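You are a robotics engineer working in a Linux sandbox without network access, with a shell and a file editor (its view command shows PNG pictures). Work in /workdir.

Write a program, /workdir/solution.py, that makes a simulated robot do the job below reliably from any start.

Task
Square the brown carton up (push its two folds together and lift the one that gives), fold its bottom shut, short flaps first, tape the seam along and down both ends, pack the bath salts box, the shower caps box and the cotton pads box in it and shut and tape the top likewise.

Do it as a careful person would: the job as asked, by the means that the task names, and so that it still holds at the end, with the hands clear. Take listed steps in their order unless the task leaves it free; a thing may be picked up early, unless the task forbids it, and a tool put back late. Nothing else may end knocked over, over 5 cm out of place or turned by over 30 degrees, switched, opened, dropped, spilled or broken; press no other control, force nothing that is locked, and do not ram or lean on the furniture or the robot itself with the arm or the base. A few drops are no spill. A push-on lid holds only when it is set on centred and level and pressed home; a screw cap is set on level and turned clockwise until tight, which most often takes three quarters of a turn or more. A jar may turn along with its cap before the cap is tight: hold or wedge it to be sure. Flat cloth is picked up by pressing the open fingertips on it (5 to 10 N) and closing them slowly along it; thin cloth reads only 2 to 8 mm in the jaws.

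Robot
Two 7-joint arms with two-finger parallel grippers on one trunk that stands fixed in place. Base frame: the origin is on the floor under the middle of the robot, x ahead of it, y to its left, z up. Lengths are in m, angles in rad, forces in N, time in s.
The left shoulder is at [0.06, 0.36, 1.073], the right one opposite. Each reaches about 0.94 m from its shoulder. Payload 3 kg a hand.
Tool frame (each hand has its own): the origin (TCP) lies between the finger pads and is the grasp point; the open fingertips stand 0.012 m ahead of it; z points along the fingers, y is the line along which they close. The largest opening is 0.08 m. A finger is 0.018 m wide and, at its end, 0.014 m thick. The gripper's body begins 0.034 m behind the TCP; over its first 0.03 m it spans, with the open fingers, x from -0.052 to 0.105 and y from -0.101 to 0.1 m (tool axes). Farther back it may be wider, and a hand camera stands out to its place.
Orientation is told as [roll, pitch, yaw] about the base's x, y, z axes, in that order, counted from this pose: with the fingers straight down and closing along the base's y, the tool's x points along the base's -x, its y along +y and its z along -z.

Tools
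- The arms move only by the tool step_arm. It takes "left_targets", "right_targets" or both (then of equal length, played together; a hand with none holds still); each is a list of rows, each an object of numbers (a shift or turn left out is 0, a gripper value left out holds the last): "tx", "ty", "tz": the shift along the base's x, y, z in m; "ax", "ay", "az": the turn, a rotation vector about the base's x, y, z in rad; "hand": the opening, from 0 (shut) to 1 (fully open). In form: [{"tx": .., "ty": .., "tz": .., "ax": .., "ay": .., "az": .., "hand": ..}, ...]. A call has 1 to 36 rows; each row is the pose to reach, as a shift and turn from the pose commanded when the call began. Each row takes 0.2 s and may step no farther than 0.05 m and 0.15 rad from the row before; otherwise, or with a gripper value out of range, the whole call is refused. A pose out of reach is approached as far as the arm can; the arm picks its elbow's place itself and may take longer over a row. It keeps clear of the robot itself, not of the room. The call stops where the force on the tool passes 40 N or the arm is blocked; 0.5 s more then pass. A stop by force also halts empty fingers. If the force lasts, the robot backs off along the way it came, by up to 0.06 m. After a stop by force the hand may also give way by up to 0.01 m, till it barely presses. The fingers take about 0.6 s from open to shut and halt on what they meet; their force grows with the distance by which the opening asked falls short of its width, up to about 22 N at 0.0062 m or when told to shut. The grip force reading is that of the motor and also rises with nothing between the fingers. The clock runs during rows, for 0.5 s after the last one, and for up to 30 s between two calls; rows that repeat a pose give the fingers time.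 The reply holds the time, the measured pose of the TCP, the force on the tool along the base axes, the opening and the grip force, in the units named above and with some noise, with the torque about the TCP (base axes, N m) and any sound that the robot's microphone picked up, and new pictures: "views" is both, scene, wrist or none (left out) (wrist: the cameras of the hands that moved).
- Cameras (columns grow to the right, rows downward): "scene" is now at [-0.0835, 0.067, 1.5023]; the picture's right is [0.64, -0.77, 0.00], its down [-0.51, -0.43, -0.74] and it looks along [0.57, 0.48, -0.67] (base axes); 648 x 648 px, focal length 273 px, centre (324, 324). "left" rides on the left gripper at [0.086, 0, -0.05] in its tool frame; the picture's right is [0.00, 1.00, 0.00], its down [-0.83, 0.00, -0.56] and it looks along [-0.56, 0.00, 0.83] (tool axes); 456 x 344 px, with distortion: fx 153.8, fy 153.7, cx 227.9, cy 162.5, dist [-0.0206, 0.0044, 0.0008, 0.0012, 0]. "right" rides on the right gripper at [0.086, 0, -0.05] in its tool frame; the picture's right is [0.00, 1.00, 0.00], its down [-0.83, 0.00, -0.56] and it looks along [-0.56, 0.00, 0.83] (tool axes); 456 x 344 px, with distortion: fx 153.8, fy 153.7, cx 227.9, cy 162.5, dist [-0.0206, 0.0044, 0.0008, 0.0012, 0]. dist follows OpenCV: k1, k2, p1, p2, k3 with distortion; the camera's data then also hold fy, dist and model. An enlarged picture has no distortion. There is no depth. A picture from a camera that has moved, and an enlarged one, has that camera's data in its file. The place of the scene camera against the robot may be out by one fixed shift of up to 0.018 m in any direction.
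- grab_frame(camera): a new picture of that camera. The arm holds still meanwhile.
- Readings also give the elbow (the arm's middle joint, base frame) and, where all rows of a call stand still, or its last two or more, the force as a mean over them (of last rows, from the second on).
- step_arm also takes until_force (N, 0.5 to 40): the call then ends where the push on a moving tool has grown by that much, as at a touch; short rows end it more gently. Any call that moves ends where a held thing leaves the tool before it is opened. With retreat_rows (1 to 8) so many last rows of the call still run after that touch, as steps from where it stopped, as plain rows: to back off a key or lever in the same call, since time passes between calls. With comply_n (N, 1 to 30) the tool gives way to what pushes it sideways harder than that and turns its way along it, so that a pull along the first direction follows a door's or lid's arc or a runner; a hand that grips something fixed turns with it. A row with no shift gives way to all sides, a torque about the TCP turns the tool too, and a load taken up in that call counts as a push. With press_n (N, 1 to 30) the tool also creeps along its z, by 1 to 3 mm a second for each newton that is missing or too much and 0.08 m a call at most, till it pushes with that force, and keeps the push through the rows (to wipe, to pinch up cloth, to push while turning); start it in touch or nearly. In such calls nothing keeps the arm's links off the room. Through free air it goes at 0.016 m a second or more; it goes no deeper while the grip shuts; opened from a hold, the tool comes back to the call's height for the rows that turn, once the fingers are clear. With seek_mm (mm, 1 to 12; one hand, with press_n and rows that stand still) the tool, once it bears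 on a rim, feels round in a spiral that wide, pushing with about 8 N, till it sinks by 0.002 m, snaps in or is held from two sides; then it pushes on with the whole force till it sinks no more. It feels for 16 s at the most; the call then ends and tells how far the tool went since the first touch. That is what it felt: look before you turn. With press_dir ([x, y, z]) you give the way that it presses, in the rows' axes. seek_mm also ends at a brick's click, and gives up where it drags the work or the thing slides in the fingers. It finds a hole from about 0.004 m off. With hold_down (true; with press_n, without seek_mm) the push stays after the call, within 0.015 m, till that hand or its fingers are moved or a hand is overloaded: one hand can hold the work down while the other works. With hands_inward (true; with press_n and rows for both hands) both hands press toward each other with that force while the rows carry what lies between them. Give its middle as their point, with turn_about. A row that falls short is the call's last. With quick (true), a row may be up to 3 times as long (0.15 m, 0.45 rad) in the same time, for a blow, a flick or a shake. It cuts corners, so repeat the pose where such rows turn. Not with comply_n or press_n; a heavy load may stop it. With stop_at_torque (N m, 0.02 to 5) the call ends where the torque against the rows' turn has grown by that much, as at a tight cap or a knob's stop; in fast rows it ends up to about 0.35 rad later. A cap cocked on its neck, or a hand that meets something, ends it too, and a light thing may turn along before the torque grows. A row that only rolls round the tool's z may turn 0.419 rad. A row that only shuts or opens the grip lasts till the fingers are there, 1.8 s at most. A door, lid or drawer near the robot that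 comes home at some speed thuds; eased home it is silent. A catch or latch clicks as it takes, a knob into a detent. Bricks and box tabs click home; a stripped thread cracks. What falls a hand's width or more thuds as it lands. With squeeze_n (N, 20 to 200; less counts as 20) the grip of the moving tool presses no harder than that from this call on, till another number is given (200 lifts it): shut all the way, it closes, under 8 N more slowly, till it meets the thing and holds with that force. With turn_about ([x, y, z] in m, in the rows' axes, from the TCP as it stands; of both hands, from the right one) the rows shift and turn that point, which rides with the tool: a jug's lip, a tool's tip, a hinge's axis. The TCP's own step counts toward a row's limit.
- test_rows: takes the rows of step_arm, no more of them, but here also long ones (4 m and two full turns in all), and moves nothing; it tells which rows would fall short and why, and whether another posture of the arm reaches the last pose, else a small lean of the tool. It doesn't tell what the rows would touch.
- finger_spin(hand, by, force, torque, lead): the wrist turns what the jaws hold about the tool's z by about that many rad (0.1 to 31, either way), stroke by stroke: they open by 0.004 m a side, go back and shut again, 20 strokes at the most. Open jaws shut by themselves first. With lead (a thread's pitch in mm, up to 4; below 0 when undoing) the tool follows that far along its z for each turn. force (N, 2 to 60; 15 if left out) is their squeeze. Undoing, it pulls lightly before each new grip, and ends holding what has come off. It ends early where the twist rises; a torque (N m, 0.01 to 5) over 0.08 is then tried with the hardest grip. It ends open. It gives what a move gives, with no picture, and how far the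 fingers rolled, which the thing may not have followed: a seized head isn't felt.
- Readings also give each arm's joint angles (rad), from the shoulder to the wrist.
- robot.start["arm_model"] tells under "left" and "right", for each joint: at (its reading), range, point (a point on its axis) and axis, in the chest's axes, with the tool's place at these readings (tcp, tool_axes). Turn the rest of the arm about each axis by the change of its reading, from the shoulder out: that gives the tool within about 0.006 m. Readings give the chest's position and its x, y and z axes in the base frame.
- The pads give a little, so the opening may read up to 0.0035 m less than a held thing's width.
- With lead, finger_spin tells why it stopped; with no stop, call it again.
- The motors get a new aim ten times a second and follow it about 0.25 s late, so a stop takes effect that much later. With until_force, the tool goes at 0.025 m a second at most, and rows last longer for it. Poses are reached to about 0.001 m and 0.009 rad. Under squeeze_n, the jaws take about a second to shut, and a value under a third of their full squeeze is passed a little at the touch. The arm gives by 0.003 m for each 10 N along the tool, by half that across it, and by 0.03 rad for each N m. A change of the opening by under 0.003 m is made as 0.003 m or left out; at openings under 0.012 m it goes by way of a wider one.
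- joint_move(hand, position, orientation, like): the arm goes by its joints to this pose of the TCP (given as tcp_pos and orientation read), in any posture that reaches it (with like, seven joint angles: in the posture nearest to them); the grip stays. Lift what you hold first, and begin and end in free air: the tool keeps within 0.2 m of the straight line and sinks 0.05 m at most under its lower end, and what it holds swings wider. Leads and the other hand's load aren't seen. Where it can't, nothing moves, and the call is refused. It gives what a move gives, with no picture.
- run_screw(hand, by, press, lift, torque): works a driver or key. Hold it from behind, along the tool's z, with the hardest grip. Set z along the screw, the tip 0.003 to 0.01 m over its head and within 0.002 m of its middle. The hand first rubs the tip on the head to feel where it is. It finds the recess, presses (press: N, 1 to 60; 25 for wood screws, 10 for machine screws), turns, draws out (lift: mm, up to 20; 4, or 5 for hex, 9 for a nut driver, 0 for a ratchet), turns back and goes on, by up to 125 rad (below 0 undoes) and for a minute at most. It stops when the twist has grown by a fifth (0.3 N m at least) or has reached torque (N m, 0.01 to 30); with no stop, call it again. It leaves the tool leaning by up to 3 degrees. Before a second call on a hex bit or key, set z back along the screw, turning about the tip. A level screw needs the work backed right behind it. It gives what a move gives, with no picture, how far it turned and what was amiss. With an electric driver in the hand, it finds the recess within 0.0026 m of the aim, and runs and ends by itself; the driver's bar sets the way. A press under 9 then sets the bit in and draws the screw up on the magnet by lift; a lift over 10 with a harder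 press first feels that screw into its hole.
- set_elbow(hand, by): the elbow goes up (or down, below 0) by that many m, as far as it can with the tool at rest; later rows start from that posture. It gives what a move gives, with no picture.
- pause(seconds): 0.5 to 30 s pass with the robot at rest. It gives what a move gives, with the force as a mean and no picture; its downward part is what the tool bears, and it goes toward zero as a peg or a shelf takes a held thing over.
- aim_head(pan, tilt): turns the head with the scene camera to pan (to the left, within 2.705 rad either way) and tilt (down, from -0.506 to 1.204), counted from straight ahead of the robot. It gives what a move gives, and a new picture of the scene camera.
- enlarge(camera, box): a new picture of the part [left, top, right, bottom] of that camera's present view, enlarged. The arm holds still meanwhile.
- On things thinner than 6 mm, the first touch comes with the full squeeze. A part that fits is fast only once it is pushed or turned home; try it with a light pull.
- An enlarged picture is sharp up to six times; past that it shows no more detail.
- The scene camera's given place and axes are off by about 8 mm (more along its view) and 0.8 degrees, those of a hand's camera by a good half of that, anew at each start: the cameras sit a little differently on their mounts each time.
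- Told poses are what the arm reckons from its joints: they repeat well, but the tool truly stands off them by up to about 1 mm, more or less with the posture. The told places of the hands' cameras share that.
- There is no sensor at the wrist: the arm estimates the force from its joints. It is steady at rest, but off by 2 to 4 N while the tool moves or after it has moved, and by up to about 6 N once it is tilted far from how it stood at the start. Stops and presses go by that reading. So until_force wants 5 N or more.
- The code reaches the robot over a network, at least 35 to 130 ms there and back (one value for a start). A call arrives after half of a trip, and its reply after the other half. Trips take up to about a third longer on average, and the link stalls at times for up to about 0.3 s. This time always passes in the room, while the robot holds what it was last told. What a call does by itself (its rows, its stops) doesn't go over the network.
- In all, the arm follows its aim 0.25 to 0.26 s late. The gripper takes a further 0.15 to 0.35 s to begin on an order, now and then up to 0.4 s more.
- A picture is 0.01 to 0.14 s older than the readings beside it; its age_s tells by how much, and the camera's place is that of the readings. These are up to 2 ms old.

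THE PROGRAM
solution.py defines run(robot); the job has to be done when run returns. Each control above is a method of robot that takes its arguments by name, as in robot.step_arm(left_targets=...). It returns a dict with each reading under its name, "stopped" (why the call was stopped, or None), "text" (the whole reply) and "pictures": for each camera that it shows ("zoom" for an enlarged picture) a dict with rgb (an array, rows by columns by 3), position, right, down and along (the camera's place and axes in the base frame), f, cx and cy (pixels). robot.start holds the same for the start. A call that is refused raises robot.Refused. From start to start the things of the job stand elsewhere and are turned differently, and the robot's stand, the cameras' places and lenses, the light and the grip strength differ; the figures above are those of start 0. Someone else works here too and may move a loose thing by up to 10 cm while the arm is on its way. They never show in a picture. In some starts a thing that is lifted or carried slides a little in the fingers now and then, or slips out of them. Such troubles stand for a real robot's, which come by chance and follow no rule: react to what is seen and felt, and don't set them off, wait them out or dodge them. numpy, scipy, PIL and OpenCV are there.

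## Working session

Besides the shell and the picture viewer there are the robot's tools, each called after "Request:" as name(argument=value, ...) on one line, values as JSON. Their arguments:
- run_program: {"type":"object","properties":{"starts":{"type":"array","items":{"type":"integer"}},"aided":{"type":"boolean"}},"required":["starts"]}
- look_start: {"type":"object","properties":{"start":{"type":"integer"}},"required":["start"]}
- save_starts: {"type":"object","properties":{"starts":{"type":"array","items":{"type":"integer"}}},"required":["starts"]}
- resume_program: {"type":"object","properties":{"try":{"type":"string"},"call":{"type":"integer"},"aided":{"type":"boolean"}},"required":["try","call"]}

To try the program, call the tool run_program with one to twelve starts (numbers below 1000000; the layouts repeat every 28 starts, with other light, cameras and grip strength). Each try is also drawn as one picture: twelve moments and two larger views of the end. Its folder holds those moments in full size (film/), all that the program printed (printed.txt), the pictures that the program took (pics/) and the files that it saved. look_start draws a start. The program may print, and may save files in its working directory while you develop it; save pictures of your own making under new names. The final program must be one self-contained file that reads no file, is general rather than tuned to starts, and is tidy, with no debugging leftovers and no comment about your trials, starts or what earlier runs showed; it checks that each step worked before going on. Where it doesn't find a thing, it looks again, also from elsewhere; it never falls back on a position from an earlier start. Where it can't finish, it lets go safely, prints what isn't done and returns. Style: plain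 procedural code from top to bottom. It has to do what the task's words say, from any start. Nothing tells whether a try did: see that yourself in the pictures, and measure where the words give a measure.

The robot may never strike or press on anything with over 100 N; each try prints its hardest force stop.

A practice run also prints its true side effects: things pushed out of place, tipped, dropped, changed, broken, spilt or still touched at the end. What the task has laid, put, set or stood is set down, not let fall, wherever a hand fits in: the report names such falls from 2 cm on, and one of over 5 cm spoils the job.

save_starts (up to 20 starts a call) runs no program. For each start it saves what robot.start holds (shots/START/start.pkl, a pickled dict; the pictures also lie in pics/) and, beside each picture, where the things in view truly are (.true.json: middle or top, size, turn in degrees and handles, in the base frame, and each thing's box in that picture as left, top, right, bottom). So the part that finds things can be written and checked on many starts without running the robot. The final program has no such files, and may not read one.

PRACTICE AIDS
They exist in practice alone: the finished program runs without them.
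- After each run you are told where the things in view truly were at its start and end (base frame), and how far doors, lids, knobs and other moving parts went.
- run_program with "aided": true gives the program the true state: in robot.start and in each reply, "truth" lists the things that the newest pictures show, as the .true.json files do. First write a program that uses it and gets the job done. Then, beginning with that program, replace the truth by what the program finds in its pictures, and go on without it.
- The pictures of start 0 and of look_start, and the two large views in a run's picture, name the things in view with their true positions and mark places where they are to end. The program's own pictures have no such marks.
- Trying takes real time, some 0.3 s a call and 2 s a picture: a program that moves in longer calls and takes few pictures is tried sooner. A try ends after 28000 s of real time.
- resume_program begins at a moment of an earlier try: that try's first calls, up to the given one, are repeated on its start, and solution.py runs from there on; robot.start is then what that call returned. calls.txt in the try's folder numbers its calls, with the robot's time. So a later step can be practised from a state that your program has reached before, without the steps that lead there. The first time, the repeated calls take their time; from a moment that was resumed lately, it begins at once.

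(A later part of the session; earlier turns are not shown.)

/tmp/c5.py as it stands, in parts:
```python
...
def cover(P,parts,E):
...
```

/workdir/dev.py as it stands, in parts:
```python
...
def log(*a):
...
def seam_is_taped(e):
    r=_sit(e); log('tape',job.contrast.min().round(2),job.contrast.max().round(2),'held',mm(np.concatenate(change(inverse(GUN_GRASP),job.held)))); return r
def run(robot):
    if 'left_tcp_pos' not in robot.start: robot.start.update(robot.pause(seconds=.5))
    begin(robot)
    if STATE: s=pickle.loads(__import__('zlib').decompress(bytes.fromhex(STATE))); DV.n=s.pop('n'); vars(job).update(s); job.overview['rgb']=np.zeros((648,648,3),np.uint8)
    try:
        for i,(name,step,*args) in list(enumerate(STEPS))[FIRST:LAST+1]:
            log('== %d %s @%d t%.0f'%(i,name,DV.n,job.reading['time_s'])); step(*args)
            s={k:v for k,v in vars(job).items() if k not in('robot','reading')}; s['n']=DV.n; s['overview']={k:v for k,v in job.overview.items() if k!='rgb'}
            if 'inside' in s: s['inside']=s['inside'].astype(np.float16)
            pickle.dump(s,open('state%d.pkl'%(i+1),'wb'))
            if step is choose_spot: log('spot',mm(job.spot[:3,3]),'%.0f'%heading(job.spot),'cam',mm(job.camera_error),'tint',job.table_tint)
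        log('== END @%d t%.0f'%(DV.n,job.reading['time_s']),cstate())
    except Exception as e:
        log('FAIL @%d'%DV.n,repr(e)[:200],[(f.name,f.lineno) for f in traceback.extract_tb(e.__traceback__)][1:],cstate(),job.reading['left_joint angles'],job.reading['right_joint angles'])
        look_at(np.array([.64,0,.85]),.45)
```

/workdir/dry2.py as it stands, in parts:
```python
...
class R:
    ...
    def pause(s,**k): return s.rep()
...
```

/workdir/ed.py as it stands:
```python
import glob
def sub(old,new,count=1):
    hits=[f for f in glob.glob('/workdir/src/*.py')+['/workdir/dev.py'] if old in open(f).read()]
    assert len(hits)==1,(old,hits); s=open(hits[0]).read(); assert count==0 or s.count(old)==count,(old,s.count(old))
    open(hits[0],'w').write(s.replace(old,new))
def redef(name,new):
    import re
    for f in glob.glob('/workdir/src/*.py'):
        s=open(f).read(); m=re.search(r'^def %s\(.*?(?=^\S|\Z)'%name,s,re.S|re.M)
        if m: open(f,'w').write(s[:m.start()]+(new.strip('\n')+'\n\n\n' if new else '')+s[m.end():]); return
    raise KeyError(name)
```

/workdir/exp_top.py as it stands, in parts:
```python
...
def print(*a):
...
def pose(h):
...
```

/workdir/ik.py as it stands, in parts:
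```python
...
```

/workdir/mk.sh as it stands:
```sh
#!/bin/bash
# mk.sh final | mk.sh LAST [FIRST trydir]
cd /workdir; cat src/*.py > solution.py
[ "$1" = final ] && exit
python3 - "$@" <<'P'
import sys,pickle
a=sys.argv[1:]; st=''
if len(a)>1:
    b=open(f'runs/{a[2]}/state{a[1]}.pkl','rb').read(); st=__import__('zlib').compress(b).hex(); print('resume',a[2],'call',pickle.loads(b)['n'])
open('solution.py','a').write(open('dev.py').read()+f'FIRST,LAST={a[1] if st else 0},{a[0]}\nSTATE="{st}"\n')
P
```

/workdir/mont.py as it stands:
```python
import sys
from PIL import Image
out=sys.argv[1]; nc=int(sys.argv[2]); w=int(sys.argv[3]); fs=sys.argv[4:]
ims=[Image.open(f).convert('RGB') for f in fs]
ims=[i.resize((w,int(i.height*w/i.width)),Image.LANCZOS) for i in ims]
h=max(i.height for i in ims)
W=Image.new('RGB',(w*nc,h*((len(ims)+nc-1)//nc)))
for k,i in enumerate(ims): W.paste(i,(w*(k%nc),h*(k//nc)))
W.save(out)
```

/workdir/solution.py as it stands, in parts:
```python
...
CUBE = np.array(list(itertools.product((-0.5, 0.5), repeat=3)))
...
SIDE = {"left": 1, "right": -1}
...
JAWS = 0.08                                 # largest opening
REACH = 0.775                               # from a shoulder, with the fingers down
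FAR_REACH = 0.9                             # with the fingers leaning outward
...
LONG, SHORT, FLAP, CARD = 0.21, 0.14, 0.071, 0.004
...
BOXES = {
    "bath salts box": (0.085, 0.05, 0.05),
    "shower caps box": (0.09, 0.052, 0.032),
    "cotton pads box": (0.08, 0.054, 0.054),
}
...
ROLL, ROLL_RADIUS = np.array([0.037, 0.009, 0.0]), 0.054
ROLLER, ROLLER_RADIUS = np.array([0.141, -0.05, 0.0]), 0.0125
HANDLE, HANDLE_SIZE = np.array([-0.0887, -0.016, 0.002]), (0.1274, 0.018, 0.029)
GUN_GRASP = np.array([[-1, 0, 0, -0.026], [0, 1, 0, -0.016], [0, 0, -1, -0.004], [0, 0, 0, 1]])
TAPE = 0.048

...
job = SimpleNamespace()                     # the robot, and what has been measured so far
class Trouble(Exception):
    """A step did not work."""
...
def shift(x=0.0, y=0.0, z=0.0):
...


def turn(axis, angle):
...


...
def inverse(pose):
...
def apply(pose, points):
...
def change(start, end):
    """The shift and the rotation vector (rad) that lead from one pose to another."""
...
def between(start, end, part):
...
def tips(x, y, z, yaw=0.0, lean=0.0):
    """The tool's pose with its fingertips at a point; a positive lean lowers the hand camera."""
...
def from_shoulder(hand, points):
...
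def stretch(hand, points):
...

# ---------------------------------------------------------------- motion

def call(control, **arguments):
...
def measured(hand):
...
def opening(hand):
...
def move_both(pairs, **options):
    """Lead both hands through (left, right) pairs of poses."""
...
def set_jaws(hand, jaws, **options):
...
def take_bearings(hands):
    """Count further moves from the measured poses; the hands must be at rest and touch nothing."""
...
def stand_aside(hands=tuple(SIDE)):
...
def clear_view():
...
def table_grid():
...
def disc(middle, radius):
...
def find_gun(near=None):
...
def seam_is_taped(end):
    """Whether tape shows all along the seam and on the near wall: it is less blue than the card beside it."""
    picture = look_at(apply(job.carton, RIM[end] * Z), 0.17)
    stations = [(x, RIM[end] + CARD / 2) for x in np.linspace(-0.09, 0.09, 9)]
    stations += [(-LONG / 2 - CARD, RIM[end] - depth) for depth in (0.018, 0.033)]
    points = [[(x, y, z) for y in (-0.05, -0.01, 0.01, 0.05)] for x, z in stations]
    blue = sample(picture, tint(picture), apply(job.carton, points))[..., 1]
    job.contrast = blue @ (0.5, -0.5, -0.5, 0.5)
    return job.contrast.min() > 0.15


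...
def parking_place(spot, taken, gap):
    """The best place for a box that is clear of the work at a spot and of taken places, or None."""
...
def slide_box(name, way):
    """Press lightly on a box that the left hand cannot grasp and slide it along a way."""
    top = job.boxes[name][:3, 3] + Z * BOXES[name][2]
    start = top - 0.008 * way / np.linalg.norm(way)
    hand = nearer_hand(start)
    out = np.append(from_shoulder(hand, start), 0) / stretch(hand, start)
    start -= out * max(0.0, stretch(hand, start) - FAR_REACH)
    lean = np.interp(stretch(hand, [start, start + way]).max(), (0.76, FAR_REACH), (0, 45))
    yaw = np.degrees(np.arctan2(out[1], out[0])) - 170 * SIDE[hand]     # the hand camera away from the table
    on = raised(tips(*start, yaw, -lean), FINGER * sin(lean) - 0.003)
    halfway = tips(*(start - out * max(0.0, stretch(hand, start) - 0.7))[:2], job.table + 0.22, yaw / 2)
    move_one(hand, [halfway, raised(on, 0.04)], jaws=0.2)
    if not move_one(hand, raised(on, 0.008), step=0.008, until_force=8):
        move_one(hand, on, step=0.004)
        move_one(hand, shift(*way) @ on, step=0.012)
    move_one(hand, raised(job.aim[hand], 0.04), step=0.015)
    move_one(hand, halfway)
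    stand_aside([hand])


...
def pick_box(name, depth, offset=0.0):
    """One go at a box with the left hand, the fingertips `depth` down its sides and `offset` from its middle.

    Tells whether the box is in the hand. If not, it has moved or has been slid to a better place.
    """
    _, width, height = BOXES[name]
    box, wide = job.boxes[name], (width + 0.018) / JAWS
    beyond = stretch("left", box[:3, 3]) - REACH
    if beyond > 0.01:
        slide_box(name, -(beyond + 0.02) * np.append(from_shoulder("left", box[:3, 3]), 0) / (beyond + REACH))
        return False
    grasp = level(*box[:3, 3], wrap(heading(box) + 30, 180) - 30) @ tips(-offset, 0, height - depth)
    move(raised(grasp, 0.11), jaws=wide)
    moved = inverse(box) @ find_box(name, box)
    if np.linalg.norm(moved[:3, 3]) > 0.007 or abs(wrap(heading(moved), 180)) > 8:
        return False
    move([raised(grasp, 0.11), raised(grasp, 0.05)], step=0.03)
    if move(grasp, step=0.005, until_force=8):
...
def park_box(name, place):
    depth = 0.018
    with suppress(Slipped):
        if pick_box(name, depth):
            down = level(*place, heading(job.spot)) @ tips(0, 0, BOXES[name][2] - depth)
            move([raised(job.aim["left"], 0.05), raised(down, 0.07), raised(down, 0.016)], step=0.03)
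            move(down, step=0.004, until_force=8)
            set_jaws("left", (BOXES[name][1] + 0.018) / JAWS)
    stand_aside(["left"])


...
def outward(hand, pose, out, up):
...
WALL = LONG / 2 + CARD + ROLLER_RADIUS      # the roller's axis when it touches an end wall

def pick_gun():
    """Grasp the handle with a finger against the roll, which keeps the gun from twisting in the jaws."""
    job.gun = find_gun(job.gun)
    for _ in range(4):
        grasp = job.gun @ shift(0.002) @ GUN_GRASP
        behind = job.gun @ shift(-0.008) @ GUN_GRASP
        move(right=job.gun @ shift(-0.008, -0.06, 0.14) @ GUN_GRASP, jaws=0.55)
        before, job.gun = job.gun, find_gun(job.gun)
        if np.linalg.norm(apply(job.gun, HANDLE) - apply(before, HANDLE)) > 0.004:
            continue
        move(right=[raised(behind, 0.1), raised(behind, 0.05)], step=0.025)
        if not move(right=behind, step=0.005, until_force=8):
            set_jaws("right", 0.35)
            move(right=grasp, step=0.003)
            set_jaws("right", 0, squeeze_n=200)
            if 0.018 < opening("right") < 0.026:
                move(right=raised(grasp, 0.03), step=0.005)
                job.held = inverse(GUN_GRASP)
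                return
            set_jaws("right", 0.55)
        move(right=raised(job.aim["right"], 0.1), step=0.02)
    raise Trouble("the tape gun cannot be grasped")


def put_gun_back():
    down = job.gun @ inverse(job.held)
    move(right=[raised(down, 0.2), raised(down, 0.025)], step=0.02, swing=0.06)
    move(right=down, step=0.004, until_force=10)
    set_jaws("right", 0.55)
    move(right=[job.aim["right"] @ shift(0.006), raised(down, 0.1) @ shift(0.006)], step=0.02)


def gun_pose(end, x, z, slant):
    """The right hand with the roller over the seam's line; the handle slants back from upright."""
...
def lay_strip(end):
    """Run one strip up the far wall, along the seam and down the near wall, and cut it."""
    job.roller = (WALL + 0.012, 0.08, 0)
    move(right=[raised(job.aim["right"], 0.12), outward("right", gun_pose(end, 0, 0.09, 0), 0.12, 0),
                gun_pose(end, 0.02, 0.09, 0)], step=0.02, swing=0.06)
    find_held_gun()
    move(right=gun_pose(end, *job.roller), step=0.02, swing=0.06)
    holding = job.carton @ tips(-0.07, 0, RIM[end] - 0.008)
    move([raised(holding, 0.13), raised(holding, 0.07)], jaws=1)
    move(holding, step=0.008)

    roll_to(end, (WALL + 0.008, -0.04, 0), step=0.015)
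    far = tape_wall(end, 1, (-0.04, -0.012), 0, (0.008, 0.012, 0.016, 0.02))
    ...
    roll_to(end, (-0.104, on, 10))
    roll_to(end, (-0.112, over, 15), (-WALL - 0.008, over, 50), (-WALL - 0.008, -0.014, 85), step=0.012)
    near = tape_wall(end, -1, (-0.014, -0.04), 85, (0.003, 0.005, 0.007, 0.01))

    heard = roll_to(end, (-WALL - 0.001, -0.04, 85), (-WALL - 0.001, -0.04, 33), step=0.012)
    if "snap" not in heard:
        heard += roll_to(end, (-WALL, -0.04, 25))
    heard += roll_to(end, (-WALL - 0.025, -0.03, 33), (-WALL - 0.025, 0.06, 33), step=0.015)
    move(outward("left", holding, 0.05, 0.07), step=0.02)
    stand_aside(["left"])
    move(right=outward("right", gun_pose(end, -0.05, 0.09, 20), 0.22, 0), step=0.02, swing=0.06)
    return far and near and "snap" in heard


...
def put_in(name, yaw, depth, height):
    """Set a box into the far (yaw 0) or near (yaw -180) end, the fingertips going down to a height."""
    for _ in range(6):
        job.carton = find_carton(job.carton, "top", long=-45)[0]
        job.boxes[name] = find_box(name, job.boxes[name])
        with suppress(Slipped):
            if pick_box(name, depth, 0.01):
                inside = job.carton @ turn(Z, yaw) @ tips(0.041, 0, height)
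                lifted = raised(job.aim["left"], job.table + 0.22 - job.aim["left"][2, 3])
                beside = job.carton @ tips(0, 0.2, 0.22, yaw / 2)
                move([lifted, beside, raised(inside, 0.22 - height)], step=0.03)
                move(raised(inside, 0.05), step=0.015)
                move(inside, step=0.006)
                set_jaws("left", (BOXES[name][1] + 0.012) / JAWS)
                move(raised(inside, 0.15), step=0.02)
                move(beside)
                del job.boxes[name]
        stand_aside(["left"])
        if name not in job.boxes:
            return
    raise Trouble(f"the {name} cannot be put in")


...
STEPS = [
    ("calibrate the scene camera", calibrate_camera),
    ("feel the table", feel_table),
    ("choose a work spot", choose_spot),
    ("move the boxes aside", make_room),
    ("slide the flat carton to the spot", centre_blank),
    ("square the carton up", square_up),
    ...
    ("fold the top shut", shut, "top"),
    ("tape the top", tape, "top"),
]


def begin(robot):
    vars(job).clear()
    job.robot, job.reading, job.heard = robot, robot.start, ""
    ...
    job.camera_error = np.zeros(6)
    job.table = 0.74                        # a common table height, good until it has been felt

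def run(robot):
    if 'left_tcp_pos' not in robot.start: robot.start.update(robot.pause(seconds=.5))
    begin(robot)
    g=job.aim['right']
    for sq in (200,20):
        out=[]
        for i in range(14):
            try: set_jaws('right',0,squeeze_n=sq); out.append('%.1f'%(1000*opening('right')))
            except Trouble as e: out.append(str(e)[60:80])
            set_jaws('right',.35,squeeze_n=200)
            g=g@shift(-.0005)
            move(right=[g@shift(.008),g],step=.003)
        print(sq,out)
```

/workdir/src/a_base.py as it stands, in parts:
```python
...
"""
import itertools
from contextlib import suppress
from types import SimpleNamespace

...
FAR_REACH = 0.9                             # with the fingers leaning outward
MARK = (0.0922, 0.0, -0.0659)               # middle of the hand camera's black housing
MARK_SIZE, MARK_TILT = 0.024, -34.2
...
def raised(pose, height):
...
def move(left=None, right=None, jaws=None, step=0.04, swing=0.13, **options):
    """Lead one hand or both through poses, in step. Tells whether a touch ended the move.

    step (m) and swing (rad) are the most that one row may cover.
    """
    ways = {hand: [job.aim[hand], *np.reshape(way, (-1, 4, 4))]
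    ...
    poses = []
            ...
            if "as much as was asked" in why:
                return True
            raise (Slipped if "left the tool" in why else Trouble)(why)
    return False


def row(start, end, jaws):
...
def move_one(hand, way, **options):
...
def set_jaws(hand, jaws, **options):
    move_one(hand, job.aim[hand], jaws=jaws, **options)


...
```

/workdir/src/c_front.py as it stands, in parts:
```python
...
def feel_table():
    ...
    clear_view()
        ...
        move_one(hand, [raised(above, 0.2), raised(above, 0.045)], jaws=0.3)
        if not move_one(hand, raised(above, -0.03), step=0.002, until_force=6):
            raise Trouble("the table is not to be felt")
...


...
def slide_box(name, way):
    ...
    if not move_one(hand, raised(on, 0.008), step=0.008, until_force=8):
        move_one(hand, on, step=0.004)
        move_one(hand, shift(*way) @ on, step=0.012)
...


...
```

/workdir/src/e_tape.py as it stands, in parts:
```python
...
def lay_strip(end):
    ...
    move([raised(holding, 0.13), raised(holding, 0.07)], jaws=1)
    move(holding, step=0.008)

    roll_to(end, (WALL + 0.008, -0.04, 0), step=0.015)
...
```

Request:
resume_program(try="051_start1", call=156, aided=true)

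```text
start 1: the program ran to its end; ended at 421 s after 84 calls; force stops 2, the hardest at 84 N; side effects: none; picture: runs/052_start1/film.png
truly, at the start (base frame, m): bath salts box middle [0.505, -0.058, 0.764], turned -35.0 degrees; brown carton inside top [0.631, -0.212, 0.812], turned -94.0 degrees; shower caps box middle [0.567, 0.11, 0.755], turned 177.0 degrees; cotton pads box middle [0.749, -0.025, 0.766], turned -42.0 degrees; brown carton back bottom flap middle [0.58, -0.349, 0.749], turned to 0.0 degrees (shut 90.0, open 0.0); brown carton back wall middle [0.664, -0.354, 0.749], turned to 178.0 degrees (shut 90.0, open 0.0); red tape gun middle [0.549, -0.617, 0.768], turned -11.0 degrees; brown carton back top flap middle [0.748, -0.359, 0.749], turned to 0.0 degrees (shut 90.0, open 0.0); brown carton front bottom flap middle [0.589, -0.209, 0.741], turned to 0.0 degrees (shut 90.0, open 0.0); brown carton left bottom flap middle [0.595, -0.174, 0.747], turned to 0.0 degrees (shut 90.0, open 0.0); brown carton left wall middle [0.675, -0.179, 0.747], turned to 2.0 degrees (shut 90.0, open 0.0); brown carton front top flap middle [0.756, -0.219, 0.741], turned to 0.0 degrees (shut 90.0, open 0.0); brown carton left top flap middle [0.755, -0.184, 0.747], turned to 0.0 degrees (shut 90.0, open 0.0)
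truly, at the end (base frame, m): bath salts box middle [0.488, 0.3, 0.764], turned 0.0 degrees; brown carton inside top [0.628, -0.001, 0.9], turned 0.0 degrees; shower caps box middle [0.55, 0.39, 0.755], turned 180.0 degrees; cotton pads box middle [0.614, 0.3, 0.766], turned 0.0 degrees; red tape gun middle [0.567, -0.619, 0.768], turned -11.0 degrees; brown carton back bottom flap middle [0.634, 0.044, 0.929], turned to 50.0 degrees (shut 90.0, open 0.0); brown carton back wall middle [0.633, 0.071, 0.858], turned to 92.5 degrees (shut 90.0, open 0.0); brown carton left bottom flap middle [0.56, -0.002, 0.899], turned to 94.2 degrees (shut 90.0, open 0.0); brown carton left wall middle [0.524, -0.001, 0.858], turned to 87.5 degrees (shut 90.0, open 0.0)
truly, parts that move: brown carton back bottom flap turns from 90 (shut) to 0 (open) degrees: 0 at the start, 0 to 87.4 on the way, 50 at the end; brown carton back wall turns from 90 (shut) to 0 (open) degrees: 178 at the start, 47 to 178 on the way, 92.5 at the end; brown carton back top flap turns from 90 (shut) to 0 (open) degrees: 0 at the start, 0 to 0.8 on the way, 0.8 at the end; brown carton front bottom flap turns from 90 (shut) to 0 (open) degrees: 0 at the start, 0 to 85 on the way, 48.6 at the end; brown carton left bottom flap turns from 90 (shut) to 0 (open) degrees: 0 at the start, 0 to 156.2 on the way, 94.2 at the end; brown carton left wall turns from 90 (shut) to 0 (open) degrees: 2 at the start, 2 to 133 on the way, 87.5 at the end; brown carton front top flap turns from 90 (shut) to 0 (open) degrees: 0 at the start, 0 to 0.6 on the way, 0.6 at the end; brown carton left top flap turns from 90 (shut) to 0 (open) degrees: 0 at the start, 0 to 0 on the way, 0 at the end
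200 ['its limit at 84 N (t', '22.0', '22.0', '22.0', '22.0', '22.0', '22.0', '22.0', '22.0', '22.0', '22.0', '22.0', '22.0', '22.0']
20 ['22.0', '22.0', '22.0', '22.0', 'its limit at 40 N (t', '22.0', '22.0', '22.0', '22.0', '22.0', '22.0', '22.0', '22.0', '22.0']
```

```bash
cd /workdir && cat > /tmp/tail.py <<'E'

def run(robot):
    if 'left_tcp_pos' not in robot.start: robot.start.update(robot.pause(seconds=.5))
    begin(robot)
    g=job.aim['right']; rng=np.random.default_rng(1)
    def t(tag,f,*a,**k):
        try: f(*a,**k)
        except Trouble as e: out.append(tag+str(e)[72:77])
    for mode in ('narrow','free','touch'):
        out=[]
        for i in range(36):
            j=g@shift(0,rng.uniform(-.001,.001),0)
            if mode=='narrow':
                t('a',move,right=[g@shift(.004)]*2,jaws=.29,step=.003); t('b',move,right=j@shift(-.0015),step=.003)
            if mode=='free': t('b',move,right=j@shift(.003),step=.003)
            if mode=='touch': t('b',move,right=j@shift(-.0015),step=.003)
            t('c',set_jaws,'right',0,squeeze_n=200)
            if mode!='free': t('d',move,right=g,step=.003)
            t('o',set_jaws,'right',.35)
        print(mode,out)
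E
cat src/*.py /tmp/tail.py > solution.py
```

```text
(no output)
```

Request:
resume_program(try="051_start1", call=156)

```text
start 1: the program ran to its end; ended at 773 s after 432 calls; force stops 3, the hardest at 88 N; side effects: none; picture: runs/053_start1/film.png
truly, at the start (base frame, m): bath salts box middle [0.505, -0.058, 0.764], turned -35.0 degrees; brown carton inside top [0.631, -0.212, 0.812], turned -94.0 degrees; shower caps box middle [0.567, 0.11, 0.755], turned 177.0 degrees; cotton pads box middle [0.749, -0.025, 0.766], turned -42.0 degrees; brown carton back bottom flap middle [0.58, -0.349, 0.749], turned to 0.0 degrees (shut 90.0, open 0.0); brown carton back wall middle [0.664, -0.354, 0.749], turned to 178.0 degrees (shut 90.0, open 0.0); red tape gun middle [0.549, -0.617, 0.768], turned -11.0 degrees; brown carton back top flap middle [0.748, -0.359, 0.749], turned to 0.0 degrees (shut 90.0, open 0.0); brown carton front bottom flap middle [0.589, -0.209, 0.741], turned to 0.0 degrees (shut 90.0, open 0.0); brown carton left bottom flap middle [0.595, -0.174, 0.747], turned to 0.0 degrees (shut 90.0, open 0.0); brown carton left wall middle [0.675, -0.179, 0.747], turned to 2.0 degrees (shut 90.0, open 0.0); brown carton front top flap middle [0.756, -0.219, 0.741], turned to 0.0 degrees (shut 90.0, open 0.0); brown carton left top flap middle [0.755, -0.184, 0.747], turned to 0.0 degrees (shut 90.0, open 0.0)
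truly, at the end (base frame, m): brown carton middle [0.628, -0.072, 0.858], turned 0.0 degrees; bath salts box middle [0.488, 0.3, 0.764], turned 0.0 degrees; brown carton inside top [0.628, -0.001, 0.9], turned 0.0 degrees; shower caps box middle [0.55, 0.39, 0.755], turned 180.0 degrees; cotton pads box middle [0.614, 0.3, 0.766], turned 0.0 degrees; red tape gun middle [0.554, -0.616, 0.768], turned -11.0 degrees; brown carton back bottom flap middle [0.634, 0.044, 0.929], turned to 50.0 degrees (shut 90.0, open 0.0); brown carton back wall middle [0.633, 0.071, 0.858], turned to 92.5 degrees (shut 90.0, open 0.0); brown carton left bottom flap middle [0.56, -0.002, 0.899], turned to 94.2 degrees (shut 90.0, open 0.0); brown carton left wall middle [0.524, -0.001, 0.858], turned to 87.5 degrees (shut 90.0, open 0.0)
truly, parts that move: brown carton back bottom flap turns from 90 (shut) to 0 (open) degrees: 0 at the start, 0 to 50 on the way, 50 at the end; brown carton back wall turns from 90 (shut) to 0 (open) degrees: 178 at the start, 92.5 to 178 on the way, 92.5 at the end; brown carton back top flap turns from 90 (shut) to 0 (open) degrees: 0 at the start, 0 to 0 on the way, 0 at the end; brown carton front bottom flap turns from 90 (shut) to 0 (open) degrees: 0 at the start, 0 to 0 on the way, 0 at the end; brown carton left bottom flap turns from 90 (shut) to 0 (open) degrees: 0 at the start, 0 to 94.2 on the way, 94.2 at the end; brown carton left wall turns from 90 (shut) to 0 (open) degrees: 2 at the start, 2 to 87.5 on the way, 87.5 at the end; brown carton front top flap turns from 90 (shut) to 0 (open) degrees: 0 at the start, 0 to 0 on the way, 0 at the end; brown carton left top flap turns from 90 (shut) to 0 (open) degrees: 0 at the start, 0 to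 0 on the way, 0 at the end
narrow ['c 80 N']
free ['c 88 N']
touch ['c 72 N']
```

```bash
cd /workdir && for d in runs/05[01]_*; do echo -n "$(grep -h 'pick_gun' $d/trace.txt | grep -o 'o2[12].[0-9]/[0-9]*' | head -1) $(grep -h 'pick_box' $d/trace.txt | grep -o 'o[45][0-9].[0-9]/[0-9][0-9]' | head -1); "; done; cat > /tmp/tail.py <<'E'

def run(robot):
    if 'left_tcp_pos' not in robot.start: robot.start.update(robot.pause(seconds=.5))
    begin(robot)
    g=job.aim['right']; rng=np.random.default_rng(1)
    def t(tag,f,*a,**k):
        try: f(*a,**k)
        except Trouble as e: out.append(tag+str(e)[72:77])
    for mode in ('soft','steps'):
        out=[]
        for i in range(90):
            j=g@shift(0,rng.uniform(-.001,.001),0)
            t('b',move,right=[j@shift(.003)]*3,step=.003,jaws=.35,squeeze_n=20)
            if mode=='steps': t('s',set_jaws,'right',.255)
            t('c',set_jaws,'right',0,squeeze_n=20)
        print(mode,out,job.reading['right_finger_force'])
E
cat src/*.py /tmp/tail.py > solution.py
```

```text
 ;  o51.0/18;  o51.0/16; o22.1/32 o50.9/18; o22.1/39 o52.6/19; o22.0/31 o51.0/18; o22.2/26 o49.1/18; o22.0/36 o51.0/18;  o51.0/18;  o51.0/16; o22.1/39 o52.8/18; o22.0/42 o50.8/20;  o52.8/18; o22.1/36 o50.9/17; o21.9/31 o49.5/18; 
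```

Request:
resume_program(try="051_start1", call=156)

```text
start 1: the program ran to its end; ended at 873 s after 450 calls; force stops 1, the hardest at 51 N; side effects: tape gun is still touched; picture: runs/054_start1/film.png
truly, at the start (base frame, m): bath salts box middle [0.505, -0.058, 0.764], turned -35.0 degrees; brown carton inside top [0.631, -0.212, 0.812], turned -94.0 degrees; shower caps box middle [0.567, 0.11, 0.755], turned 177.0 degrees; cotton pads box middle [0.749, -0.025, 0.766], turned -42.0 degrees; brown carton back bottom flap middle [0.58, -0.349, 0.749], turned to 0.0 degrees (shut 90.0, open 0.0); brown carton back wall middle [0.664, -0.354, 0.749], turned to 178.0 degrees (shut 90.0, open 0.0); red tape gun middle [0.549, -0.617, 0.768], turned -11.0 degrees; brown carton back top flap middle [0.748, -0.359, 0.749], turned to 0.0 degrees (shut 90.0, open 0.0); brown carton front bottom flap middle [0.589, -0.209, 0.741], turned to 0.0 degrees (shut 90.0, open 0.0); brown carton left bottom flap middle [0.595, -0.174, 0.747], turned to 0.0 degrees (shut 90.0, open 0.0); brown carton left wall middle [0.675, -0.179, 0.747], turned to 2.0 degrees (shut 90.0, open 0.0); brown carton front top flap middle [0.756, -0.219, 0.741], turned to 0.0 degrees (shut 90.0, open 0.0); brown carton left top flap middle [0.755, -0.184, 0.747], turned to 0.0 degrees (shut 90.0, open 0.0)
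truly, at the end (base frame, m): brown carton middle [0.628, -0.072, 0.858], turned 0.0 degrees; bath salts box middle [0.488, 0.3, 0.764], turned 0.0 degrees; brown carton inside top [0.628, -0.001, 0.9], turned 0.0 degrees; shower caps box middle [0.55, 0.39, 0.755], turned 180.0 degrees; cotton pads box middle [0.614, 0.3, 0.766], turned 0.0 degrees; red tape gun middle [0.555, -0.616, 0.768], turned -11.0 degrees; brown carton back bottom flap middle [0.634, 0.044, 0.929], turned to 50.0 degrees (shut 90.0, open 0.0); brown carton back wall middle [0.633, 0.071, 0.858], turned to 92.5 degrees (shut 90.0, open 0.0); brown carton left bottom flap middle [0.56, -0.002, 0.899], turned to 94.2 degrees (shut 90.0, open 0.0); brown carton left wall middle [0.524, -0.001, 0.858], turned to 87.5 degrees (shut 90.0, open 0.0)
truly, parts that move: brown carton back bottom flap turns from 90 (shut) to 0 (open) degrees: 0 at the start, 0 to 50 on the way, 50 at the end; brown carton back wall turns from 90 (shut) to 0 (open) degrees: 178 at the start, 92.5 to 178 on the way, 92.5 at the end; brown carton back top flap turns from 90 (shut) to 0 (open) degrees: 0 at the start, 0 to 0 on the way, 0 at the end; brown carton front bottom flap turns from 90 (shut) to 0 (open) degrees: 0 at the start, 0 to 0 on the way, 0 at the end; brown carton left bottom flap turns from 90 (shut) to 0 (open) degrees: 0 at the start, 0 to 94.2 on the way, 94.2 at the end; brown carton left wall turns from 90 (shut) to 0 (open) degrees: 2 at the start, 2 to 87.5 on the way, 87.5 at the end; brown carton front top flap turns from 90 (shut) to 0 (open) degrees: 0 at the start, 0 to 0 on the way, 0 at the end; brown carton left top flap turns from 90 (shut) to 0 (open) degrees: 0 at the start, 0 to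 0 on the way, 0 at the end
soft ['c 51 N'] 18.5
steps [] 17.7
```

```bash
cd /workdir && python3 - <<'E'
from ed import *
sub("import itertools\n","import itertools\nimport re\n")
sub('''    step (m) and swing (rad) are the most that one row may cover.
''','''    step (m) and swing (rad) are the most that one row may cover. A slow move, which is meant to
    meet something, goes on at a creep if the force of the meeting has stopped it.
''')
sub('''                return True
            raise (Slipped''','''                return True
            if "passed its limit" in why and CREEP < step <= 0.012 and (stop := re.search(r"row (\\d+)", why)):
                rest = {hand: [pose[hand] for pose in poses[first + int(stop[1]) - 1:]] for hand in ways}
                return move(**rest, jaws=jaws, step=CREEP, swing=swing, **options)
            raise (Slipped''')
sub("move_one(hand, job.aim[hand], jaws=jaws, **options)","move_one(hand, job.aim[hand], jaws=jaws, step=0.01, **options)")
sub("MARK = (","CREEP = 0.002                               # a row's step at which a hand meets things softly\nMARK = (")
sub("move_one(hand, on, step=0.004)","move_one(hand, on, step=0.001)")
sub("raised(above, -0.03), step=0.002,","raised(above, -0.03), step=CREEP,")
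sub("    move(holding, step=0.008)\n","    move(raised(holding, 0.015), step=0.008)\n    move(holding, step=0.003)\n")
E
ls -d runs/*_start0; ls runs/*_start0/pics | head -20; cat start0/pics/000_scene.true.json 2>/dev/null | head -c 300
```

```text
runs/050_start0
000_left.json
000_left.png
000_right.json
000_right.png
000_scene.json
000_scene.png
001_scene.json
001_scene.png
003_zoom.json
003_zoom.png
004_zoom.json
004_zoom.png
007_zoom.json
007_zoom.png
008_zoom.json
008_zoom.png
010_zoom.json
010_zoom.png
011_zoom.json
011_zoom.png
```

```bash
cd /workdir && ls runs/050_start0/pics/*scene.png; cat runs/050_start0/log.txt | cut -c1-200; python3 mont.py pics/m.png 2 648 runs/050_start0/pics/001_scene.png start0/pics/000_scene.png
```

```text
runs/050_start0/pics/000_scene.png
runs/050_start0/pics/001_scene.png
== 0 calibrate the scene camera @0 t0
   [17] the right wrist leant on something, up to 37 N / stopped in row 2 (right hand): the arm was blocked
FAIL @17 Trouble('stopped in row 2 (right hand): the arm was blocked; the commanded pose is now the measured one') [('calibrate_camera', 527), ('move_both', 204), ('move', 193)] w178 b:0,0,0,0 t:0,-,0
```

View /workdir/pics/m.png

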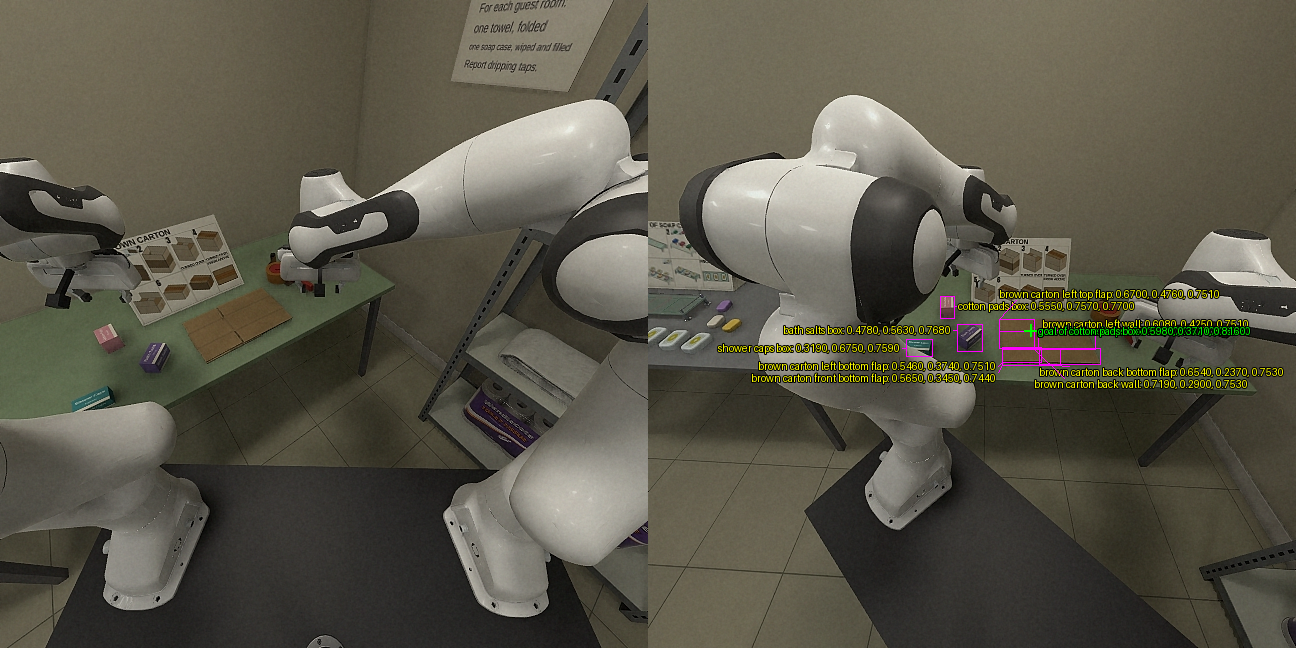

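```bash
cd /workdir && python3 - <<'E'
from ed import *
redef('pick_gun','''
def take_handle(hand, grasp):
    """One go at the tape gun's handle, at a pose in the gun's frame. Tells whether the jaws hold it."""
    move_one(hand, shift(-0.03, 0.06 * SIDE[hand], 0.14) @ job.gun @ grasp, jaws=0.6)
    before, job.gun = job.gun, find_gun(job.gun)
    if np.linalg.norm(apply(job.gun, HANDLE) - apply(before, HANDLE)) > 0.004:
        return False
    behind = job.gun @ shift(-0.008) @ grasp
    move_one(hand, [raised(behind, 0.1), raised(behind, 0.05)], step=0.025)
    if not move_one(hand, behind, step=0.005, until_force=8):
        set_jaws(hand, 0.4)
        move_one(hand, job.gun @ shift(0.002) @ grasp, step=0.003)
        set_jaws(hand, 0.255, squeeze_n=20)
        set_jaws(hand, 0, squeeze_n=200)
        if 0.018 < opening(hand) < 0.03:
            job.gun_home = job.gun if job.gun_home is None else job.gun_home
            return True
        set_jaws(hand, 0.6)
    move_one(hand, raised(job.aim[hand], 0.1), step=0.02)
    return False


def release_handle(hand):
    set_jaws(hand, 0.6)
    move_one(hand, [raised(job.aim[hand], up) @ shift(0.006) for up in (0, 0.1)], step=0.02)


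def slide_gun(goal):
    """Slide the tape gun to a pose by the end of its handle, with the hand that gets it farthest."""
    for _ in range(6):
        job.gun = find_gun(job.gun)
        if np.all(np.linalg.norm(change(job.gun, goal), axis=1) < (0.018, 0.2)):
            return
        way = np.array([between(job.gun, goal, part) for part in np.linspace(0, 1, 11)])
        tails = (way @ GUN_TAIL)[:, :3, 3]
        reached = {hand: np.cumprod(stretch(hand, tails) < FAR_REACH - 0.035).sum() for hand in ("right", "left")}
        hand = max(reached, key=reached.get)
        if reached[hand] < 2:
            break
        farthest = max(tails[:reached[hand]], key=lambda tail: stretch(hand, tail))
        axis = np.cross(away(hand, farthest), Z) @ (job.gun @ GUN_TAIL)[:3, :3]
        grasp = GUN_TAIL @ turn(axis, np.interp(stretch(hand, farthest), (REACH, FAR_REACH), (0, 36)))
        if take_handle(hand, grasp):
            move_one(hand, way[:reached[hand]] @ grasp, step=0.012, swing=0.06)
            job.gun = job.aim[hand] @ inverse(grasp)
            release_handle(hand)
        stand_aside([hand])
    raise Trouble("the tape gun does not slide to its place")


def fetch_gun():
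    """See to it that the tape gun lies within the right hand's reach and clear of the work."""
    def handy(gun, margin):
        return stretch("right", (gun @ GUN_GRASP)[:3, 3]) < REACH - margin and not hinders(gun, job.spot, margin)

    job.gun = find_gun(job.gun)
    if handy(job.gun, 0):
        return
    for way in sorted((table_grid()[job.inside > 0.05] - apply(job.gun, ROLL))[:, :2], key=np.linalg.norm):
        if handy(shift(*way) @ job.gun, 0.025):
            slide_gun(shift(*way) @ job.gun)
            return
    raise Trouble("there is no place for the tape gun within reach")


def return_gun():
    slide_gun(job.gun_home)


def pick_gun():
    """Grasp the handle with a finger against the roll, which keeps the gun from twisting in the jaws."""
    for _ in range(4):
        fetch_gun()
        if take_handle("right", GUN_GRASP):
            job.held = inverse(GUN_GRASP)
            return
    raise Trouble("the tape gun cannot be grasped")
''')
redef('put_gun_back','''
def put_gun_down(end):
    """Take both hands off the carton and lay the tape gun where it was taken."""
    if job.aim["left"][2, 3] < job.table + 0.25:
        move(outward("left", job.aim["left"], 0.05, 0.07), step=0.02)
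    stand_aside(["left"])
    if opening("right") < 0.018:
        return
    beside = outward("right", gun_pose(end, -0.05, 0.09, 20), 0.22, 0)
    lift = apply(beside @ job.held, ROLLER)[2] - apply(job.aim["right"] @ job.held, ROLLER)[2]
    down = job.gun @ inverse(job.held)
    move(right=[raised(job.aim["right"], max(0.0, lift - 0.03)), beside, raised(down, 0.2), raised(down, 0.025)],
         step=0.02, swing=0.06)
    move(right=down, step=0.004, until_force=10)
    release_handle("right")
''')
sub('''    move(outward("left", holding, 0.05, 0.07), step=0.02)
    stand_aside(["left"])
    move(right=outward("right", gun_pose(end, -0.05, 0.09, 20), 0.22, 0), step=0.02, swing=0.06)
''','')
sub('''    job.roller = (WALL + 0.012, 0.08, 0)
''','''    job.roller = (WALL + 0.012, 0.08, 0)
    move(right=raised(job.aim["right"], 0.03), step=0.005)
''')
sub('''        with suppress(Slipped):
            pick_gun()
            whole = lay_strip(end)
            put_gun_back()
''','''        pick_gun()
        with suppress(Trouble):
            whole = lay_strip(end)
        with suppress(Slipped):
            put_gun_down(end)
''')
sub("TAPE = 0.048","GUN_TAIL = np.array([[-1, 0, 0, -0.13], [0, 1, 0, -0.016], [0, 0, -1, 0.002], [0, 0, 0, 1]])\nTAPE = 0.048")
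sub('''# ---------------------------------------------------------------- motion
''','''def away(hand, point):
    """The level direction from a shoulder to a point."""
    return np.append(from_shoulder(hand, point), 0) / stretch(hand, point)


# ---------------------------------------------------------------- motion
''')
sub("out = np.append(from_shoulder(hand, start), 0) / stretch(hand, start)","out = away(hand, start)")
sub('np.append(from_shoulder("left", box[:3, 3]), 0) / (beyond + REACH)','away("left", box[:3, 3])')
redef('choose_spot','''
def hinders(gun, spot, margin):
    """Whether the tape gun lies where the arms pass low over the table when they work at a spot."""
    outline = np.vstack([HANDLE + CUBE * HANDLE_SIZE, disc(ROLL, ROLL_RADIUS)])
    return np.any(np.all(np.abs(apply(inverse(spot) @ gun, outline)[:, :2]) < np.add((0.11, 0.34), margin), axis=1))


def choose_spot():
    """Pick the work spot: as straight ahead as the table, the tape gun and room for the boxes allow."""
    job.gun = find_gun()
    spots = []
    for bearing in sorted(range(-16, 17), key=abs):
        distance = 0.63
        for offset, room in ((0, 0.09), (LONG / 2, 0.055), (-LONG / 2, 0.055)):
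            ahead, left, _ = apply(turn(Z, -bearing), table_grid()[job.inside > room]).T
            distance = max(distance, ahead[np.abs(left - offset) < 0.005].min(initial=1.0))
        spot = turn(Z, bearing) @ shift(distance, 0, job.table)
        if max(stretch(hand, apply(spot, (0.041, y, 0))) for hand, y in zip(SIDE, (0, -0.06))) > REACH + 0.015:
            continue
        places = []
        while len(places) < len(BOXES) and (place := parking_place(spot, places, 0.115)) is not None:
            places.append(place)
        if len(places) == len(BOXES):
            spots.append(spot)
    if not spots:
        raise Trouble("there is no room on the table where both hands reach")
    job.spot = min(spots, key=lambda one: hinders(job.gun, one, 0.01))
''')
sub('''    job.contrast = blue @ (0.5, -0.5, -0.5, 0.5)
    return job.contrast.min() > 0.15''','''    return min(blue @ (0.5, -0.5, -0.5, 0.5)) > 0.15''')
sub("log('tape',job.contrast.min().round(2),job.contrast.max().round(2),","log('tape',r,")
sub('''    ("slide the flat carton to the spot"''','''    ("bring the tape gun within reach", fetch_gun),
    ("slide the flat carton to the spot"''')
sub('''    ("tape the top", tape, "top"),
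''','''    ("tape the top", tape, "top"),
    ("leave the tape gun where it was", return_gun),
''')
sub('''    job.table = 0.74                        # a common table height, good until it has been felt''','''    job.table = 0.74                        # a common table height, good until it has been felt
    job.gun_home = None


def let_go():
    """Lower what the hands still carry until it stands, open them and take them clear."""
    take_bearings(SIDE)
    clamping = all(abs(job.aim[hand][2, 2]) < 0.3 for hand in SIDE)
    gripping = [hand for hand in SIDE if job.reading[hand + "_finger_force"] > 10 and opening(hand) > 0.015]
    if loaded := list(SIDE) if clamping else gripping:
        height = min(job.aim[hand][2, 3] for hand in loaded) - job.table - (0.06 if clamping else 0.025)
        with suppress(Trouble):
            move(**{hand: raised(job.aim[hand], -height) for hand in loaded}, step=0.005, until_force=8)
    with suppress(Trouble):
        move_both([[job.aim[hand] for hand in SIDE]], jaws=1)
        move_both([[job.aim[hand] @ shift(z=-0.05) for hand in SIDE]], step=0.02)
    with suppress(Trouble):
        clear_view()


def run(robot):
    begin(robot)
    for number, (_, step, *arguments) in enumerate(STEPS):
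        try:
            step(*arguments)
        except Trouble as trouble:
            let_go()
            print(f"Given up: {trouble}. Not done: {'; '.join(rest[0] for rest in STEPS[number:])}.")
            return
    print("The carton is packed, and taped at the bottom and the top.")''')
sub('''                move(inside, step=0.006)
                set_jaws("left", (BOXES[name][1] + 0.012) / JAWS)
                move(raised(inside, 0.15), step=0.02)
                move(beside)
                del job.boxes[name]
        stand_aside(["left"])
        if name not in job.boxes:
            return
''','''                move(inside, step=0.006)
        if np.all(np.abs((inverse(job.carton) @ measured("left"))[:2, 3]) < (0.06, 0.035)):
            set_jaws("left", (BOXES[name][1] + 0.012) / JAWS)
            move(raised(inside, 0.15), step=0.02)
            move(beside)
            del job.boxes[name]
        stand_aside(["left"])
        if name not in job.boxes:
            return
''')
sub('''        with suppress(Slipped):
            if pick_box(name, depth, 0.01):
                inside = job.carton @ turn(Z, yaw) @ tips(0.041, 0, height)
                lifted = raised(job.aim["left"], job.table + 0.22 - job.aim["left"][2, 3])
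                beside = job.carton @ tips(0, 0.2, 0.22, yaw / 2)
''','''        beside = job.carton @ tips(0, 0.2, 0.22, yaw / 2)
        inside = job.carton @ turn(Z, yaw) @ tips(0.041, 0, height)
        with suppress(Slipped):
            if pick_box(name, depth, 0.01):
                lifted = raised(job.aim["left"], job.table + 0.22 - job.aim["left"][2, 3])
''')
E
sed -i 's/    try:\n        for i,(name/&/' dev.py; ./mk.sh 14; python3 -m pyflakes solution.py 2>&1 | head; python3 -c "import solution"; cat dry2.py | head -40
```

```text
python3.13: No module named pyflakes
# kinematic + clearance dry run of the carton steps for several spots
import sys,numpy as np,warnings; warnings.simplefilter("ignore")
sys.path.insert(0,'/workdir')
from ik import ik; from kin import fk,M
src=''.join(open(f).read() for f in sorted(__import__('glob').glob('/workdir/src/*.py'))); exec(src)
A=np.arange(0,360,30)
HAND=np.vstack([CUBE*[.036,.202,.065]+[0,0,-.0675],CUBE*[.024,.04,.037]+[-.04,0,-.0635],apply(shift(*MARK)@turn(Y,MARK_TILT),CUBE*.024),CUBE*[.018,.108,0]+[0,0,.012]]+[disc(-Z*z,r) for z,r in((.11,.044),(.14,.044),(.165,.05),(.2,.05),(.25,.05))])
class R:
    class Refused(Exception): pass
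    def __init__(s): s.q={h:np.array(M[h]['at']) for h in SIDE}; s.T={h:fk(h,s.q[h])[0] for h in SIDE}; s.start=s.rep(); s.low={}; s.bad={}
    def rep(s):
        r=dict(stopped=None,text='heard: rip snap')
        for h in SIDE: r[h+'_tcp_pos']=s.T[h][:3,3]; r[h+'_orientation']=Rotation.from_matrix((s.T[h]@DOWN)[:3,:3]).as_euler('xyz'); r[h+'_force']=[20,0,0]; r[h+"_elbow"]=[0,0,0]; r[h+'_opening']=.052 if h=='left' else .022
        return r
    def pause(s,**k): return s.rep()
    set_elbow=pause
    def step_arm(s,**k):
        f=sys._getframe(2)
        while f.f_code.co_name in('move','move_both','move_one','set_jaws','roll_to','stand_aside'): f=f.f_back
        for h in SIDE:
            C=s.T[h]; key='%s:%d%s'%(f.f_code.co_name[:9],f.f_lineno,h[0])
            for w in k.get(h+'_targets',[]):
                v=np.array(list(w.values())); T=rigid(C[:3,3]+v[:3],Rotation.from_rotvec(v[3:6]).as_matrix()@C[:3,:3])
                s.q[h],e,m,P=ik(h,T,s.q[h],it=13); s.T[h]=T; m=min(m,s.q[h][3]-.45)-e*10
                if m<.2 and m<s.bad.get(key,(9,))[0]: s.bad[key]=(round(m,2),s.q[h].round(1))
                p=apply(inverse(job.spot)@T,HAND); l=p[p[:,2]<.061]
                if len(l) and np.abs(l[:,1]).max()>max(.24,s.low.get(key,0)): s.low[key]=round(float(np.abs(l[:,1]).max()),3)
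                if p[p[:,0]>-.2,2].min(initial=1)<.001: s.bad[key+'TABLE']=(p[:,2].min().round(3),)
        return s.rep()
find_carton=lambda near,end,short=0,long=0:(near,[short]*2,[long]*2)
find_tube=lambda near,a:(near,[a]); find_gun=lambda near:near; find_held_gun=lambda:0; find_box=lambda n,near:near
force=lambda h,k=[0]:(k.__setitem__(0,k[0]+1),job.carton[:3,0]*-SIDE[h]*13)[1]
def check_packed(*a): return True
def seam_is_taped(*a): return True
for a in sys.argv[1:]:
    r,b=map(float,a.split(',')); rb=R(); begin(rb); job.table=.735; job.spot=turn(Z,b)@shift(r,0,job.table); job.carton=job.spot@turn(Z,-90)
    job.gun=level(.72,-.5+b*.015,.765,10+b); job.boxes={n:job.spot@shift(-.08+.08*i,.32) for i,n in enumerate(BOXES)}
    stand_aside()
    for n,st,*ar in STEPS[5:]: st(*ar)
    print('==',a); [print('  ',k,*v) for k,v in rb.bad.items()]
```

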